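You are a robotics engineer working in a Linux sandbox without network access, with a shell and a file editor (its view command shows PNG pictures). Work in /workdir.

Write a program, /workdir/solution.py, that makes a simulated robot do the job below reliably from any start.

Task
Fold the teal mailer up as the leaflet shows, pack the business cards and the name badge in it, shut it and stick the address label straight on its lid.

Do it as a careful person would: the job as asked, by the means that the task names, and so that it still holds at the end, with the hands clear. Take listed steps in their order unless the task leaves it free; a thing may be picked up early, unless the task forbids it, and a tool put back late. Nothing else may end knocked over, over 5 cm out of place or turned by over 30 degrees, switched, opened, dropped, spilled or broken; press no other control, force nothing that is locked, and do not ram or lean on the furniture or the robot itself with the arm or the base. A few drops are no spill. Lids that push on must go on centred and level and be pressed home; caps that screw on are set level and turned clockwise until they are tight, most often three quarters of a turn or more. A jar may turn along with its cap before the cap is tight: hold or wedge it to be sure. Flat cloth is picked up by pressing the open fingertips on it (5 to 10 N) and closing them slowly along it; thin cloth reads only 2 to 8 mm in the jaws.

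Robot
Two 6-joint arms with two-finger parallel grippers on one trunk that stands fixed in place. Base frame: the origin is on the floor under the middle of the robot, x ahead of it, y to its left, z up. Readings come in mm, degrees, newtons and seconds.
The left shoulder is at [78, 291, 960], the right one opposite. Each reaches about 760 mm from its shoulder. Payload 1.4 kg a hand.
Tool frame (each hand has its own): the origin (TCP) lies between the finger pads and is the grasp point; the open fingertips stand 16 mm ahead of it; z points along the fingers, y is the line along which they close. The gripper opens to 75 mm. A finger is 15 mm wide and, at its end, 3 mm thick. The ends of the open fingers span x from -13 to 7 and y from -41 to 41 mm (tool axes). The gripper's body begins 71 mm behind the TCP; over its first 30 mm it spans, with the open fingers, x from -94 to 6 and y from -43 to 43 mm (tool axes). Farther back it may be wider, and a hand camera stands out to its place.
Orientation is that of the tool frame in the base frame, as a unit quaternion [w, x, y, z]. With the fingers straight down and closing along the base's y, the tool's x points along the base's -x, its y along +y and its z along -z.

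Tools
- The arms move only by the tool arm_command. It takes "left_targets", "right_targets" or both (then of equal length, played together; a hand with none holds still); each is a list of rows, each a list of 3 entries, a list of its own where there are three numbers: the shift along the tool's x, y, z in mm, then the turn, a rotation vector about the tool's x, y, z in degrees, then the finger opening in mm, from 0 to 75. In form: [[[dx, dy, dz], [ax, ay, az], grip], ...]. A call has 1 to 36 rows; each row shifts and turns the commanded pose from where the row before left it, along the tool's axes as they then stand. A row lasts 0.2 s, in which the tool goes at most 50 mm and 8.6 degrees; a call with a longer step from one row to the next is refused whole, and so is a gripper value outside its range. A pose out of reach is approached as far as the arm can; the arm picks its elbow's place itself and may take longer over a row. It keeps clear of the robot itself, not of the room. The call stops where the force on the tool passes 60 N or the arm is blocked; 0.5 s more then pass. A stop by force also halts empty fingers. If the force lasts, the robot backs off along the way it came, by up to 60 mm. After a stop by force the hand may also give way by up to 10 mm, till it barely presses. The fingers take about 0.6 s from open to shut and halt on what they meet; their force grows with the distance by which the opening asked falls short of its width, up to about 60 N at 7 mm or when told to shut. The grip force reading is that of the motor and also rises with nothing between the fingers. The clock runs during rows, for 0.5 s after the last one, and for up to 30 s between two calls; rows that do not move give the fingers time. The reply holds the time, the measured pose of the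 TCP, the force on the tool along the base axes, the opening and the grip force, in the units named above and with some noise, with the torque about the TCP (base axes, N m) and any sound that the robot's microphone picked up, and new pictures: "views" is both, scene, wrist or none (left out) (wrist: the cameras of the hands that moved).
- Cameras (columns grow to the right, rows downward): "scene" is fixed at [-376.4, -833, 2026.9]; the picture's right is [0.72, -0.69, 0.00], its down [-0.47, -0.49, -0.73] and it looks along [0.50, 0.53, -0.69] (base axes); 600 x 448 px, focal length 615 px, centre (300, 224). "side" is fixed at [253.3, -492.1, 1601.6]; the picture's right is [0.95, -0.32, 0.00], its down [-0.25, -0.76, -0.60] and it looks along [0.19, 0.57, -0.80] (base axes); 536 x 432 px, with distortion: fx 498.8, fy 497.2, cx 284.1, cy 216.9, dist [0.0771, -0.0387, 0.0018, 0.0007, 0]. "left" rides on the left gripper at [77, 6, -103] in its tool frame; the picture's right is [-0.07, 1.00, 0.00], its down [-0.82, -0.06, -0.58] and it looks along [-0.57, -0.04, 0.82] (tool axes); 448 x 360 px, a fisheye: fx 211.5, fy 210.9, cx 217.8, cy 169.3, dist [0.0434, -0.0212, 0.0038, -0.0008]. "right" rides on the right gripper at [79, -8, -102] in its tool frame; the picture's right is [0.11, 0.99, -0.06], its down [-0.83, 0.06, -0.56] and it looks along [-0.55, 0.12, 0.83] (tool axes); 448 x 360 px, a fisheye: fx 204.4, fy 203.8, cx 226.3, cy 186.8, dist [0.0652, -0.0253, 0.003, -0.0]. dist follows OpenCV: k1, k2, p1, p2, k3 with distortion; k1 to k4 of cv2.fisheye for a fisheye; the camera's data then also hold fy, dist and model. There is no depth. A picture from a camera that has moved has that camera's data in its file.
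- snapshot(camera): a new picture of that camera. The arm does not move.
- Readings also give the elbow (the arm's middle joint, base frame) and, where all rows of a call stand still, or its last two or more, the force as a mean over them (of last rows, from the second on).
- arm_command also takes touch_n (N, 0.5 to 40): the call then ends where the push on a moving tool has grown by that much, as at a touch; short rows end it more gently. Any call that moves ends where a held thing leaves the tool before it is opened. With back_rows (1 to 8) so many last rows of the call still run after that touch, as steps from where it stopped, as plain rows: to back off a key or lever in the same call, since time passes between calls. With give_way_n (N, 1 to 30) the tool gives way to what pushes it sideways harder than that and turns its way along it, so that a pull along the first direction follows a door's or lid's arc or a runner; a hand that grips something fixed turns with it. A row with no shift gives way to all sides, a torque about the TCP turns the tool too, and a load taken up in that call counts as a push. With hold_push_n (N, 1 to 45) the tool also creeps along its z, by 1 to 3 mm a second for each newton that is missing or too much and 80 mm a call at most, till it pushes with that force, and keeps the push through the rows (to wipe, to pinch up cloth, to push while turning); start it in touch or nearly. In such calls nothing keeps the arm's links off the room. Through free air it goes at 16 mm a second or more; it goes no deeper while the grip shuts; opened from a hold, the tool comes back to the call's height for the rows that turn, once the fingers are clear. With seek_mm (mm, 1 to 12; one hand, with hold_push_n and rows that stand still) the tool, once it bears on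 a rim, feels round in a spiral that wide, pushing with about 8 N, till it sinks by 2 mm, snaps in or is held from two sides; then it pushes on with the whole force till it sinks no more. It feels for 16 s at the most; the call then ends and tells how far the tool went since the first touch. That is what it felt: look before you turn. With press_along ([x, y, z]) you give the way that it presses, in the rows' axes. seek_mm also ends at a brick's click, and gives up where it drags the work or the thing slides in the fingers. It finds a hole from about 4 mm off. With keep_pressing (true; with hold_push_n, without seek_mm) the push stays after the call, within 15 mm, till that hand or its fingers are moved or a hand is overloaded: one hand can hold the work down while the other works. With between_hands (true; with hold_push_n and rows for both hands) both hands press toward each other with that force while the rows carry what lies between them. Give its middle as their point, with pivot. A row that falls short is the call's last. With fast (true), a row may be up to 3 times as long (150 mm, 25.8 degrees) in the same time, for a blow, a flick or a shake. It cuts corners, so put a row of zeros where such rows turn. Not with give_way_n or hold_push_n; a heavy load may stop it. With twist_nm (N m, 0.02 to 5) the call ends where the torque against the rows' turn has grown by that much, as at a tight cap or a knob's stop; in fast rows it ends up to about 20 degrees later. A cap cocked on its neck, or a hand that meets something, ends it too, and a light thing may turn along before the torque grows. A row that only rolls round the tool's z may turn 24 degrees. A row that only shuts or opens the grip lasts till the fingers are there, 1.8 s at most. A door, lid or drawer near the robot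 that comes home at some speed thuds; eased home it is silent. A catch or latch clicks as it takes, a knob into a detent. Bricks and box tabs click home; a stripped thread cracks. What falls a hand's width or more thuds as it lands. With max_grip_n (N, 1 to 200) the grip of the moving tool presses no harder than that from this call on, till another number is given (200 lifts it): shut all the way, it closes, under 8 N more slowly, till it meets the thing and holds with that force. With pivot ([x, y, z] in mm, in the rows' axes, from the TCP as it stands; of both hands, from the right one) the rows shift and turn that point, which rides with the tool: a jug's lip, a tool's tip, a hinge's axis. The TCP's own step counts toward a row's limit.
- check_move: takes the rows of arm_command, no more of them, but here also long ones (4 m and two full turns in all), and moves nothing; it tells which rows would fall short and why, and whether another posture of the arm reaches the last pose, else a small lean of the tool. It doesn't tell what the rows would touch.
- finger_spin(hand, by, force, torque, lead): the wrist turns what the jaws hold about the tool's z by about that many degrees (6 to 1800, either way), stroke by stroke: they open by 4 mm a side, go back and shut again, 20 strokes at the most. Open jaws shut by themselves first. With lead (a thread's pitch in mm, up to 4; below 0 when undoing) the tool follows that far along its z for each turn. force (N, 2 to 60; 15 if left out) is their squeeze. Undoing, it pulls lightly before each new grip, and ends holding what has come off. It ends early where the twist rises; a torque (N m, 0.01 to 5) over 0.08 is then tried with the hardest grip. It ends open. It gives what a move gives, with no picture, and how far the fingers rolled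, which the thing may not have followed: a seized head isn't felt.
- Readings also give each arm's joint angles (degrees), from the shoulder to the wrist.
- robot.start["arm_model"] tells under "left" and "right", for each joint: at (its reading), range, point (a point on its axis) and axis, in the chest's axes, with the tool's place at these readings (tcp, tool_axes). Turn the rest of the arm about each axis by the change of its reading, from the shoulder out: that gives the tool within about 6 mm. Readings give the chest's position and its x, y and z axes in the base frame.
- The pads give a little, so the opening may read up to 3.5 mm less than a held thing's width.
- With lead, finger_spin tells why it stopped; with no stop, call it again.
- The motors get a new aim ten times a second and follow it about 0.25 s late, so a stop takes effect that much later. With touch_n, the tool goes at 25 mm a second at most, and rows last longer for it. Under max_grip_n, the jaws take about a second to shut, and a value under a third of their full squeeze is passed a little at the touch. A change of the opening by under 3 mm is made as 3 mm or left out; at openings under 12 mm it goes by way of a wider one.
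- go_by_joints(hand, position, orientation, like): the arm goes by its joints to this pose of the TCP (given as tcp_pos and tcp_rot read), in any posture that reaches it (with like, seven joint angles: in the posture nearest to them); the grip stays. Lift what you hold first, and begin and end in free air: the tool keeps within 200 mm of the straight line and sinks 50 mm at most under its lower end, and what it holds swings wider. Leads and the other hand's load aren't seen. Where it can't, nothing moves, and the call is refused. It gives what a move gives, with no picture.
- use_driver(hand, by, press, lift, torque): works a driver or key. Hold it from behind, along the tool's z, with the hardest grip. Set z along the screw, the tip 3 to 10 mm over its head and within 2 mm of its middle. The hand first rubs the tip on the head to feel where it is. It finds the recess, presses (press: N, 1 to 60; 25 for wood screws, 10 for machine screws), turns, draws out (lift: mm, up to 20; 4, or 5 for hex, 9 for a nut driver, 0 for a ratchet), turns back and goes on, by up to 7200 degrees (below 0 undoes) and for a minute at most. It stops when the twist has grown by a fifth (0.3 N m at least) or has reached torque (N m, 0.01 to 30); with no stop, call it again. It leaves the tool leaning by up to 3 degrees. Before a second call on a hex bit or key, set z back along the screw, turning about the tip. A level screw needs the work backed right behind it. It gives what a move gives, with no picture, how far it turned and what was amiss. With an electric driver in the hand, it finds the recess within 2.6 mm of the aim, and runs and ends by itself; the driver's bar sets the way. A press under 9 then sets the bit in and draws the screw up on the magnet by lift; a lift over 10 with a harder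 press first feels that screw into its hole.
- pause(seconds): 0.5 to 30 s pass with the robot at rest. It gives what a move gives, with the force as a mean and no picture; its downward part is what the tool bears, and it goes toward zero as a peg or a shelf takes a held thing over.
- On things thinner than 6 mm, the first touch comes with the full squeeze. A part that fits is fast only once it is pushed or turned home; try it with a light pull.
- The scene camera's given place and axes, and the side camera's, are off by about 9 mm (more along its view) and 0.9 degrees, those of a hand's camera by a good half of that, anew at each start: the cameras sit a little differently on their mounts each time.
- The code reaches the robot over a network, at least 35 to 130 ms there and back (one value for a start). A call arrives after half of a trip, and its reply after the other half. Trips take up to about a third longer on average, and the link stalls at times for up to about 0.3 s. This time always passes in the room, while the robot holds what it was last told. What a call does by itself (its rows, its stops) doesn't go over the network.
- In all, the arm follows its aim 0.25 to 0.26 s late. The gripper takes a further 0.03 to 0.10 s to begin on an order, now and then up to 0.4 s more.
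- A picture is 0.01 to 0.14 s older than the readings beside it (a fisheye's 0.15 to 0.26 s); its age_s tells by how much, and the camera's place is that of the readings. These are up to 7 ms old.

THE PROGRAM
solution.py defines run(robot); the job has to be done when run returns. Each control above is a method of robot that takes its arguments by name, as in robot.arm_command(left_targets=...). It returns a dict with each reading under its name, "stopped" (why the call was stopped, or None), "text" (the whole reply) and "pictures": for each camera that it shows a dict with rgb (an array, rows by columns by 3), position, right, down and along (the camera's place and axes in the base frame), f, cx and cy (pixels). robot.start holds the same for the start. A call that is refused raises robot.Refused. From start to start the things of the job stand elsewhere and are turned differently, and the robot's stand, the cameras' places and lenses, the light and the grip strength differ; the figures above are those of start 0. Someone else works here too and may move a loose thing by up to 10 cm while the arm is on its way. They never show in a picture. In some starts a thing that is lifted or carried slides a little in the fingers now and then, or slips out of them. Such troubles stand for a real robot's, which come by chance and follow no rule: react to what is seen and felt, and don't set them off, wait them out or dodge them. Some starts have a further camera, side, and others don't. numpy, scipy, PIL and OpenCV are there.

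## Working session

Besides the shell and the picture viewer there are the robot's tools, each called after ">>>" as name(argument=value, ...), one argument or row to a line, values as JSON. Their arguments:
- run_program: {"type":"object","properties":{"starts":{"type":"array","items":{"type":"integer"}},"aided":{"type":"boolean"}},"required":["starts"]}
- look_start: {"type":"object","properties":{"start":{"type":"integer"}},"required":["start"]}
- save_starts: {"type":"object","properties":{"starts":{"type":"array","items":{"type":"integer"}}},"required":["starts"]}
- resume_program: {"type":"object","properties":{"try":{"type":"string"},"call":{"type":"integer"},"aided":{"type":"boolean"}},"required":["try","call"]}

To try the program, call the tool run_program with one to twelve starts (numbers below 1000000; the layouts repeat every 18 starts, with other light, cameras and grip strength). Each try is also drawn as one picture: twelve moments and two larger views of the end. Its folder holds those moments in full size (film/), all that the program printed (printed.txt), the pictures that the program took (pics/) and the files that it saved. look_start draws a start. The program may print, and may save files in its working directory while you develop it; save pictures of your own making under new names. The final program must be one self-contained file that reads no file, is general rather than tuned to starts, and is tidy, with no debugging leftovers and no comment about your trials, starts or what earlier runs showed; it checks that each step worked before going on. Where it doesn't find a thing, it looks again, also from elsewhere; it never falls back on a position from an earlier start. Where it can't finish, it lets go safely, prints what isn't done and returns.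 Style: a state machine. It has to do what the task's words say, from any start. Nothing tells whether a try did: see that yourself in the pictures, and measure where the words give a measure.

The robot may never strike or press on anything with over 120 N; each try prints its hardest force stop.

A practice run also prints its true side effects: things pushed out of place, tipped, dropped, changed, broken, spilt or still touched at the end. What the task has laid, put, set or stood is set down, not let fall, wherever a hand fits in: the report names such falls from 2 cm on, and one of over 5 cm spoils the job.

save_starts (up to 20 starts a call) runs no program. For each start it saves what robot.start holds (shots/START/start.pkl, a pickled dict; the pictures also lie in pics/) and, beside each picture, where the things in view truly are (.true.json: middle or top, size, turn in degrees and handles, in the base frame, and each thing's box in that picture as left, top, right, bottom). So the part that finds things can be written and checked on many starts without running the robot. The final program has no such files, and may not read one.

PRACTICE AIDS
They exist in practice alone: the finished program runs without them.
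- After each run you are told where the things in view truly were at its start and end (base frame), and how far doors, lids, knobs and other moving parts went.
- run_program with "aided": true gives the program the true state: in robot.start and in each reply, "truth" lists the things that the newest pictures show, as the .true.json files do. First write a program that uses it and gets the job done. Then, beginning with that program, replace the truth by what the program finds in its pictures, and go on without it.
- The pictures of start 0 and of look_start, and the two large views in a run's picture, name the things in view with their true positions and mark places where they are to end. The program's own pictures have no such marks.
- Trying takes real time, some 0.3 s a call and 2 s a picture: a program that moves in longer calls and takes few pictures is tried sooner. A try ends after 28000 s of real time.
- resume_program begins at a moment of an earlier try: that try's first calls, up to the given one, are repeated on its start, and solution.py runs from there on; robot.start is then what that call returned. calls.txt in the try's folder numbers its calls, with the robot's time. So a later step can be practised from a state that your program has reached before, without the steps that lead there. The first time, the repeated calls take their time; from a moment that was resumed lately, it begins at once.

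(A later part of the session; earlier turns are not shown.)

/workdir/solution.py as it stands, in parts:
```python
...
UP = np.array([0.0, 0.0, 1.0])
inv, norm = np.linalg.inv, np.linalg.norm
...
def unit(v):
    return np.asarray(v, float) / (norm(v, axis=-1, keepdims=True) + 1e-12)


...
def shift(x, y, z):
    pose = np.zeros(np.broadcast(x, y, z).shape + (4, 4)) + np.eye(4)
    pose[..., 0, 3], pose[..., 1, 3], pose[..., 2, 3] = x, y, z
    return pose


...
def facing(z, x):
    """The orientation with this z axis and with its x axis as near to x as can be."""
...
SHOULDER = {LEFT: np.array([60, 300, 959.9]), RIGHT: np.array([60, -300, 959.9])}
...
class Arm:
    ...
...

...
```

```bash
        pixels = middle + offsets[:, None, None] * down + offsets[None, :, None] * right
        patch = sample(green, pixels)
        parts, _ = ndimage.label(patch < (np.percentile(patch, 3) + np.percentile(patch[:150], 50)) / 2)
        rows, columns = np.nonzero(parts == 1 + np.bincount(parts.ravel())[1:].argmax())
        end = rows < rows.min() + 12
        tips.append(middle + offsets[rows.min()] * down + offsets[columns[end]].mean() * right)
    return np.array(tips)


E
cat > 60_motion.py <<'E'
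# -------------------------------------------------------------------------------------- moving

Way = namedtuple('Way', 'pose grip force speed', defaults=(0.0, (0, 0, 0), 12.0))
Way.__doc__ = """A waypoint: fingertip pose, opening, force to exert, and mm a row on the way there."""
ROW_SHIFT, ROW_TURN, CALL_ROWS = 48.0, 8.3, 36


class Arm:
    """One arm: what it was told, what it reads, and how its readings differ from the truth."""

    def __init__(self, hand, reply):
        self.hand = hand
        self.errors = ERROR_MEAN.copy()
        self.white = white_of(reply['pictures'][hand]['rgb'])
        self.read(reply)
        self.aim = Way(self.pose, WIDE_OPEN)
        self.restart()

    def read(self, reply):
        w, x, y, z = reply[self.hand + '_tcp_rot']
        self.reading = (shift(*reply[self.hand + '_tcp_pos']) @ spin(np.degrees(Rotation.from_quat([x, y, z, w]).as_rotvec()))
                        @ shift(0, 0, TIP_BEYOND_TCP))
        self.joints = joints_for(self.hand, self.reading)[0]
        self.width = reply[self.hand + '_gripper_width']

    def restart(self):
        """Takes the measured pose as the commanded one, as the robot does after a stop."""
        self.command, self.wanted, self.lead = self.reading, self.joints, np.zeros(6)
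        self.aim = Way(self.pose, self.aim.grip)

    @property
    def pose(self):
        return true_tip_pose(self.hand, self.joints, self.errors)

    def joints_to_reach(self, poses):
        """The motor angles at which the fingertips truly are at these poses."""
        joints = joints_for(self.hand, poses)[0]
        for _ in range(3):
            nominal = tip_pose(self.hand, joints) @ inv(true_tip_pose(self.hand, joints, self.errors)) @ poses
            joints = joints_for(self.hand, nominal)[0]
        return joints

    def view(self, picture):
        view = View(picture, self.white)
        view.hand, view.joints, view.reading = self.hand, self.joints, self.reading
        self.correct(view)
        return view

    def correct(self, view):
        view.pose = true_camera_pose(self.hand, view.joints, view.told_pose, self.errors)

    def spheres(self):
        return body_spheres(self.hand, joints_for(self.hand, self.pose)[0], self.width, upper_arm=True)

    def commands(self, ways):
        """Poses to command for these row-sized steps, led ahead for friction and for the force."""
        joints = self.joints_to_reach(np.array([way.pose for way in ways]))
        frames = link_frames(self.hand, joints)
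        torques = joint_torques(self.hand, frames, place(frames[:, 6]), [way.force for way in ways])
        led = joints + torques / JOINT_STIFFNESS
        for row, wanted in zip(led, joints):
            change = wanted - self.wanted
            self.lead = self.lead + np.clip(np.sign(change) * JOINT_DRAG - self.lead, -np.abs(change), np.abs(change))
            self.wanted = wanted
            row += self.lead
        self.aim = ways[-1]
        return tip_pose(self.hand, np.clip(led, JOINT_LOW + 0.7, JOINT_HIGH - 0.7))

    def row_toward(self, pose, grip):
        """One row that goes as far toward a commanded pose as a row may, and whether it arrives."""
        tcp = shift(0, 0, -TIP_BEYOND_TCP)
        step = inv(self.command @ tcp) @ pose @ tcp
        offset, rotvec = place(step), rotvec_of(step)
        excess = max(1.0, norm(offset) / ROW_SHIFT, norm(rotvec) / ROW_TURN)
        self.command = self.command @ tcp @ shift(*offset / excess) @ spin(rotvec / excess) @ inv(tcp)
        return [(offset / excess).tolist(), (rotvec / excess).tolist(), float(np.clip(grip, 0, WIDE_OPEN))], excess == 1


def true_camera_pose(hand, joints, told_pose, errors):
    mount = shift(*errors[MOUNT][:3]) @ spin(errors[MOUNT][3:])
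    return true_tip_pose(hand, joints, errors) @ inv(tip_pose(hand, joints)) @ told_pose @ mount


def in_rows(starts, plans):
    """Cuts the hands' waypoints into steps of one row each, in step with each other."""
    steps = {hand: [] for hand in plans}
    last = dict(starts)
    for ways in zip(*plans.values()):
        legs = [(last[hand], way) for hand, way in zip(plans, ways)]
        count = 1
        for a, b in legs:
            distance, angle = apart(a.pose, b.pose)
            count = max(count, distance / b.speed, angle / min(7.5, 0.6 * b.speed), norm(np.subtract(a.force, b.force)) / 3)
        fractions = np.linspace(0, 1, int(np.ceil(count - 1e-6)) + 1)[1:]
        for hand, (a, b) in zip(plans, legs):
            steps[hand] += [Way(pose, b.grip, a.force + part * np.subtract(b.force, a.force))
                            for pose, part in zip(blend(a.pose, b.pose, fractions), fractions)]
            last[hand] = b
    return steps


class Hands:
    """Both arms, moved in true fingertip poses and kept clear of what the bench model holds."""

    def __init__(self, robot, bench):
        self.robot, self.bench = robot, bench
        self.arms = {hand: Arm(hand, robot.start) for hand in HANDS}
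        self.random = np.random.default_rng(0)
        self.clicks = 0

    def __getitem__(self, hand):
        return self.arms[hand]

    def take(self, reply):
        for arm in self.arms.values():
            if arm.hand + '_tcp_pos' in reply:
                arm.read(reply)
        self.clicks += str(reply.get('heard', '')).count('click')
        return reply

    def look(self, hand):
        return self[hand].view(self.take(self.robot.snapshot(camera=hand))['pictures'][hand])

    def wait(self, seconds):
        self.take(self.robot.pause(seconds=seconds))

    def play(self, steps):
        """Sends row-sized steps in one call; tells how many of them were done."""
        commands = {hand: self[hand].commands(ways) for hand, ways in steps.items()}
        rows, origins = {hand: [] for hand in steps}, []
        done = 0
        while done < len(next(iter(steps.values()))) and len(origins) < CALL_ROWS:
            arrived = True
            for hand, ways in steps.items():
                row, there = self[hand].row_toward(commands[hand][done], ways[done].grip)
                rows[hand].append(row)
                arrived &= there
            origins.append(done)
            done += arrived
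        reply = self.take(self.robot.arm_command(**{hand + '_targets': rows[hand] for hand in rows}))
        short = [hand for hand in steps if any(key.startswith(hand) and 'reach' in key for key in reply)]
        if not reply['stopped'] and not short:
            return done
        for hand in steps if reply['stopped'] else short:
            self[hand].restart()
        if 'left the tool' not in str(reply['stopped']):
            raise Setback(reply['stopped'] or 'a pose was out of reach')
        row = [int(word) for word in reply['stopped'].split() if word.isdigit()] + [1]
        return origins[min(row[0], len(origins)) - 1] + 1

    def together(self, plans):
        """Moves the hands through their waypoints, of which each has equally many."""
        steps = in_rows({hand: self[hand].aim for hand in plans}, plans)
        while any(steps.values()):
            done = self.play({hand: ways[:CALL_ROWS] for hand, ways in steps.items()})
            steps = {hand: ways[done:] for hand, ways in steps.items()}

    def follow(self, hand, ways):
        self.together({hand: ways})

    def settle(self, hand, tolerance=1.5):
        """Leads the command on, in free air, till the hand has really arrived."""
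        arm = self[hand]
        for _ in range(2):
            if apart(arm.pose, arm.aim.pose)[0] < tolerance:
                return
            arm.lead = np.clip(arm.lead + 0.8 * (arm.wanted - arm.joints), -1.5, 1.5)
            self.follow(hand, [arm.aim])

    def grip(self, hand, opening):
        """Opens or shuts the fingers and gives them time."""
        self.follow(hand, [self[hand].aim._replace(grip=opening)] * 3)

    def clearance(self, hand, joints, grip):
        """The least gap between an arm at these angles and anything else."""
        spheres = body_spheres(hand, joints, grip)
        return np.minimum(self.bench.clearance(*spheres), sphere_gap(spheres, self[OTHER[hand]].spheres()))

    def route(self, hand, goal, grip, margin):
        """A clear way through joint space to a pose, as a list of joint angles, or None."""
        ends = np.array([self[hand].aim.pose, goal])
        count = 260
        vias = blend(*ends, np.clip(self.random.uniform(-0.3, 1.3, count), 0, 1))
        vias[:, :3, 3] += (self.random.normal([-20, -30 * SIDE[hand], 70], 70, (count, 3))
                           * self.random.uniform(0.2, 1.6, (count, 1)))
        backed = [pose for d in (25, 60, 110) for end in ends for pose in (shift(0, 0, d) @ end, end @ shift(0, 0, -d))]
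        nodes, reach = joints_for(hand, np.concatenate([ends, backed, vias]))
        gaps = self.clearance(hand, nodes, grip)

        def is_clear(joints):
            away = norm(place(tip_pose(hand, joints))[:, None] - place(ends), axis=-1)
            return self.clearance(hand, joints, grip) > np.minimum((gaps[:2] - 3 + 0.2 * away).min(1), margin)

        nodes = nodes[(is_clear(nodes) & (reach > 7)) | (np.arange(len(nodes)) < 2)]
        tips = place(tip_pose(hand, nodes))
        lengths = norm(tips[:, None] - tips, axis=-1) + 2 * np.abs(nodes[:, None] - nodes).max(-1)
        costs, checked = lengths + 60, set()
        for _ in range(500):
            total, before = csgraph.dijkstra(costs, indices=0, return_predecessors=True)
            if np.isinf(total[1]):
                break
            chain = [1]
            while chain[0]:
                chain.insert(0, before[chain[0]])
            for a, b in zip(chain, chain[1:]):
                if (a, b) not in checked and not is_clear(np.linspace(nodes[a], nodes[b], int(lengths[a, b] / 14) + 3)).all():
                    costs[a, b] = costs[b, a] = np.inf
                    costs[:, [node for node in (a, b) if node > 1]] += 12
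                    break
                checked.add((a, b))
            else:
                return nodes[chain]
        return None

    def go(self, hand, pose, grip=None, speed=36.0):
        """Takes a hand through free air to a pose."""
        grip = self[hand].aim.grip if grip is None else grip
        if joints_for(hand, pose)[1] < -3:
            raise Setback('a pose is out of reach')
        for margin in (22, 12, 6):
            route = self.route(hand, pose, grip, margin)
            if route is not None:
                break
        else:
            raise Setback('there is no clear way')
        poses = tip_pose(hand, np.vstack([np.linspace(a, b, 120) for a, b in zip(route, route[1:])]))
        steps = inv(poses[:-1]) @ poses[1:]
        effort = np.r_[0, np.cumsum(np.maximum(norm(place(steps), axis=1) / speed, norm(rotvec_of(steps), axis=1) / 7.2))]
        paces = np.r_[0.35, 0.7, np.ones(int(effort[-1])), 0.6, 0.3, 0.1]
        marks = np.searchsorted(effort, np.cumsum(paces)[:-1] / paces.sum() * effort[-1])
        self.follow(hand, [Way(step, grip, speed=ROW_SHIFT) for step in list(poses[marks]) + [pose]])


E
cat > 50_bench.py <<'E'
# ----------------------------------------------------------------------------------- the bench

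CELL = 10.0
GRID_X, GRID_Y, GRID_Z = np.arange(100, 901, CELL), np.arange(-800, 801, CELL), np.arange(0, 401, CELL)
GRID = np.stack(np.meshgrid(GRID_X, GRID_Y, indexing='ij'), -1)


class Bench:
    """What is known of the bench: its height, its front edge, and all that stands on it."""

    def __init__(self):
        self.height = SHOULDER[LEFT][Z] - 200
        self.mailer = None
        self.things = {}
        self.set_clutter(np.where(GRID[..., X] > 650, 400, 80))

    def set_clutter(self, heights):
        """Takes the height of what stands on each cell, and reckons the distances from it."""
        self.clutter = heights
        self.distances = CELL * (ndimage.distance_transform_edt(GRID_Z >= heights[..., None]) - 0.5).astype(np.float32)

    def fixed_distance(self, points):
        """Distance from the clutter and from the robot's trunk."""
        cells = (points - [GRID_X[0], GRID_Y[0], self.height]) / CELL
        distance = ndimage.map_coordinates(self.distances, np.moveaxis(cells, -1, 0), order=1, mode='nearest')
        return np.min([distance] + [distance_to_block(points, *block) for block in TRUNK_BLOCKS], 0)

    def clearance(self, centres, radii):
        blocks = list(self.things.values()) + (self.mailer.blocks() if self.mailer else [])
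        distances = [self.fixed_distance(centres), centres[..., Z] - self.height]
        return (np.min(distances + [distance_to_block(centres, *block) for block in blocks], 0) - radii).min(-1)


E
cat > 80_job.py <<'E'
def lookout(hand, x, y, height):
    heading = unit([x - SHOULDER[hand][X], y - SHOULDER[hand][Y], 0])
    return shift(x, y, height) @ facing(-UP + heading * 0.1, -heading)


def calibration_poses(hands, view, blank, count):
    """Varied poses over the blank from which a hand's camera sees most of it."""
    hand, random, tries = view.hand, hands.random, 5000
    tips = random.uniform([300, -170, 70], [560, 170, 230], (tries, 3)) + [0, place(blank)[Y] / 2 - 60 * SIDE[hand], place(blank)[Z]]
    poses = (shift(*tips.T) @ turn(X, SIDE[hand] * random.uniform(-15, 65, tries))
             @ turn(Y, 180 - random.uniform(-15, 55, tries)) @ turn(Z, random.uniform(-180, 180, tries)))
    joints, margin = joints_for(hand, poses)
    outline = carry(blank, EDGE_POINTS[::12])
    pixels = view.project(carry(inv(poses @ inv(view.reading) @ view.told_pose), outline), np.eye(4))
    offsets = pixels - [view.lens['cx'], view.lens['cy']]
    seen = ((norm(offsets, axis=-1) < 0.95 * view.lens['f']) & (pixels[..., 1] > 5) & (offsets[..., 1] < 25)).mean(1)
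    good = np.flatnonzero((margin > 8) & (seen > 0.5))
    good = good[hands.clearance(hand, joints[good], WIDE_OPEN) > 25]
    scaled = joints[good] / [15, 15, 25, 35, 25, 50]
    chosen = [0]
    while len(chosen) < min(count, len(good)):
        chosen.append(norm(scaled[:, None] - scaled[chosen], axis=-1).min(1).argmax())
    left, tour, at = list(good[chosen]), [], hands[hand].joints
    while left:
        tour.append(left.pop(np.abs(joints[left] - at).max(1).argmin()))
        at = joints[tour[-1]]
    return poses[tour]


class Job:
    def __init__(self, robot):
        self.bench = Bench()
        self.hands = Hands(robot, self.bench)

    def park(self, hand):
        self.hands.go(hand, lookout(hand, 300, -380 * SIDE[hand], 1020), WIDE_OPEN)

    def run(self):
        hands, bench = self.hands, self.bench
        for hand in sorted(HANDS, key=lambda hand: SIDE[hand] * place(hands[hand].pose)[Y]):
            self.park(hand)
        for hand in HANDS:
            views = []
            for x, y in ((330, 480), (450, 300), (420, 100), (300, 30), (300, 200)):
                hands.go(hand, lookout(hand, x, -y * SIDE[hand], 1000))
                views.append(hands.look(hand))
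            (share, blank), view = max(((find_blank(view, bench.height), view) for view in views), key=lambda f: f[0][0])
            blank = view.pose @ inv(sight_blank(view, blank).camera)
            bench.height = place(blank)[Z]
            bench.set_clutter(np.where(norm(GRID - place(blank)[:2], axis=-1) < 120, 20, np.where(GRID[..., X] > 650, 400, 80)))
            print(share, place(blank), yaw_of(blank))
            for pose in calibration_poses(hands, view, blank, 30):
                hands.go(hand, pose)
                views.append(hands.look(hand))
            self.park(hand)


def run(robot):
    Job(robot).run()
E
cat > dev.py <<'E'


# ---- DEV
import pickle, time, traceback, zlib, base64, io, builtins
np.set_printoptions(precision=1, suppress=True, linewidth=200)
def print(*a, end='\n'): open('out.txt', 'a').write(' '.join(('%.1f' % x if isinstance(x, (float, np.floating)) else str(x)) for x in a) + end)
class Tap:
    def __init__(s, r): s.r = r; s.start = r.start; s.Refused = r.Refused; s.n = 0; s.log = []; s.T = {}; s.age = {}; s.note('start', {}, r.start)
    def note(s, name, k, r):
        for t in r.get('truth', []): s.T[t['name']] = t; s.age[t['name']] = s.n
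        s.t = r.get('time_s', 0)
        j = globals().get('JOB')
        s.log.append((s.n, name, k, {a: ({c: {u: v for u, v in p.items() if u != 'rgb'} for c, p in b.items()} if a == 'pictures' else b) for a, b in r.items() if a != 'text'},
                      j and {h: (j.hands[h].command, j.hands[h].wanted, j.hands[h].aim.pose, j.hands[h].aim.force) for h in HANDS}))
        ex = [f'{a}: {r[a]}' for a in r if a not in s.start and not any(w in a for w in ('allow', 'mean', 'truth'))]
        if ex: print('   !#%d' % s.n, *ex)
    def __getattr__(s, name):
        def call(**k):
            r = getattr(s.r, name)(**k); s.n += 1; s.note(name, k, r); return r
        return call
class _P(pickle.Pickler):
    def persistent_id(s, o):
        if isinstance(o, Tap): return 'TAP'
        if isinstance(o, type) and o.__name__ in globals() and o.__module__ == Job.__module__: return o.__name__
class _U(pickle.Unpickler):
    def persistent_load(s, n): return globals()[n]
def dump_job(j):
    d = j.bench.distances; j.bench.distances = None; f = io.BytesIO(); _P(f).dump(j); j.bench.distances = d; return zlib.compress(f.getvalue())
def load_job(b):
    j = _U(io.BytesIO(zlib.decompress(b))).load(); j.bench.set_clutter(j.bench.clutter); return j
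RESUME = []
def run(robot):
    global TAP, JOB
    TAP = Tap(robot); t0 = time.time()
    try:
        if robot.start['time_s'] > 1:
            t, TAP.n, b = min(RESUME, key=lambda e: abs(e[0] - robot.start['time_s'])); JOB = load_job(base64.b64decode(b))
        else: JOB = Job(TAP)
        JOB.run()
    except SystemExit: pass
    except Exception: print(traceback.format_exc())
    print('real %.0f cpu %.0f' % (time.time() - t0, time.process_time()))
    pickle.dump(TAP.log, open('log.pkl', 'wb'))
E
cat > mock.py <<'E'
# kinematic mock: perfect arms, pictures rendered as a flat teal blank
import sys,os;sys.path[:0]=['/workdir','/workdir/w'];sys.dont_write_bytecode=True
import solution as S;from solution import *;from geo import load
os.makedirs('/tmp/dry',exist_ok=True);os.chdir('/tmp/dry');os.system('rm -f *')
class Mock:
    class Refused(Exception): pass
    def __init__(s,n):
        s.start,s.T=load(n);s.A={h:Arm(h,s.start) for h in HANDS};s.c={h:s.A[h].reading@shift(0,0,-16) for h in HANDS};s.g={h:75 for h in HANDS};s.t=0
        s.m={h:inv(s.c[h])@View(s.start['pictures'][h],1).pose for h in HANDS};m=s.T['teal mailer'];s.M=Mailer(shift(*m['centre'])@turn(Z,m['yaw']))
    def rep(s):
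        r=dict(s.start,pictures={},time_s=s.t)
        for h in HANDS: q=Rotation.from_matrix(s.c[h][:3,:3]).as_quat();r[h+'_tcp_pos']=place(s.c[h]);r[h+'_tcp_rot']=np.roll(q,1);r[h+'_gripper_width']=s.g[h]
        return r
    def arm_command(s,**k):
        for h in HANDS:
            for d,w,g in k.get(h+'_targets',[]): assert norm(d)<50 and norm(w)<8.6;s.c[h]=s.c[h]@shift(*d)@spin(np.array(w));s.g[h]=g;s.t+=.2
        s.t+=.5;return s.rep()
    def pause(s,seconds): s.t+=seconds;return s.rep()
    def snapshot(s,camera):
        C=s.c[camera]@s.m[camera];p=dict(s.start['pictures'][camera],position=place(C),right=C[:3,0],along=C[:3,2]);m=View(p,1).silhouette(s.M)
        p['rgb']=np.where(m[...,None],[20,70,70],s.A[camera].white).astype(np.uint8);return dict(s.rep(),pictures={camera:p})
if __name__=='__main__':
    m=Mock(int(sys.argv[1]));S.run(m);os.system('cat out.txt');builtins.print(m.t,S.TAP.n,place(m.M.pose),yaw_of(m.M.pose))
E
cat [0-9]*.py dev.py > ../solution.py; python3 mock.py 12;  python3 mock.py 17
```

```text
Traceback (most recent call last):
  File "/workdir/solution.py", line 884, in run
    JOB.run()
    ~~~~~~~^^
  File "/workdir/solution.py", line 831, in run
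    hands.go(hand, lookout(hand, x, -y * SIDE[hand], 1000))
    ~~~~~~~~^^^^^^^^^^^^^^^^^^^^^^^^^^^^^^^^^^^^^^^^^^^^^^^
  File "/workdir/solution.py", line 772, in go
    raise Setback('a pose is out of reach')
solution.Setback: a pose is out of reach

real 0 cpu 1
9.999999999999998 6 [423. -19. 758.] -85.0
Traceback (most recent call last):
  File "/workdir/solution.py", line 884, in run
    JOB.run()
    ~~~~~~~^^
  File "/workdir/solution.py", line 831, in run
    hands.go(hand, lookout(hand, x, -y * SIDE[hand], 1000))
    ~~~~~~~~^^^^^^^^^^^^^^^^^^^^^^^^^^^^^^^^^^^^^^^^^^^^^^^
  File "/workdir/solution.py", line 772, in go
    raise Setback('a pose is out of reach')
solution.Setback: a pose is out of reach

real 0 cpu 1
11.199999999999996 6 [ 468. -237.  748.] -114.00000000000001
```

```bash
cd /workdir/s && python3 - <<'E'
s=open('80_job.py').read()
s=s.replace("""    heading = unit([x - SHOULDER[hand][X], y - SHOULDER[hand][Y], 0])
    return shift(x, y, height) @ facing(-UP + heading * 0.1, -heading)""","""    out = np.array([x - SHOULDER[hand][X], y - SHOULDER[hand][Y], 0])
    return shift(x, y, height) @ facing(-UP + unit(out) * (norm(out) - 220) / 400, -out)""").replace("(450, 300), (420, 100)","(430, 300), (400, 100)")
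open('80_job.py','w').write(s)
E
cat [0-9]*.py dev.py > ../solution.py; for s in 12 17 0 2; do python3 mock.py $s | tail -8; done
```

```text
1.2 [421.2 -17.5 760. ] -85.0
1.1 [421.3 -20.5 759.4] -85.0
real 5 cpu 6
212.5999999999971 144 [423. -19. 758.] -85.0
1.1 [ 464.4 -231.7  751.5] -114.0
1.1 [ 466.2 -237.   749.7] -114.0
real 5 cpu 5
217.39999999999688 144 [ 468. -237.  748.] -114.00000000000001
1.1 [528.   61.7 752. ] 86.0
1.1 [527.5  59.2 752.5] 86.0
real 5 cpu 5
218.79999999999674 146 [529.  61. 751.] 86.0
1.0 [522.8 172.3 746.2] 108.9
1.1 [522.6 170.4 746.5] 109.1
real 5 cpu 6
204.19999999999752 144 [524. 172. 745.] 109.0
```

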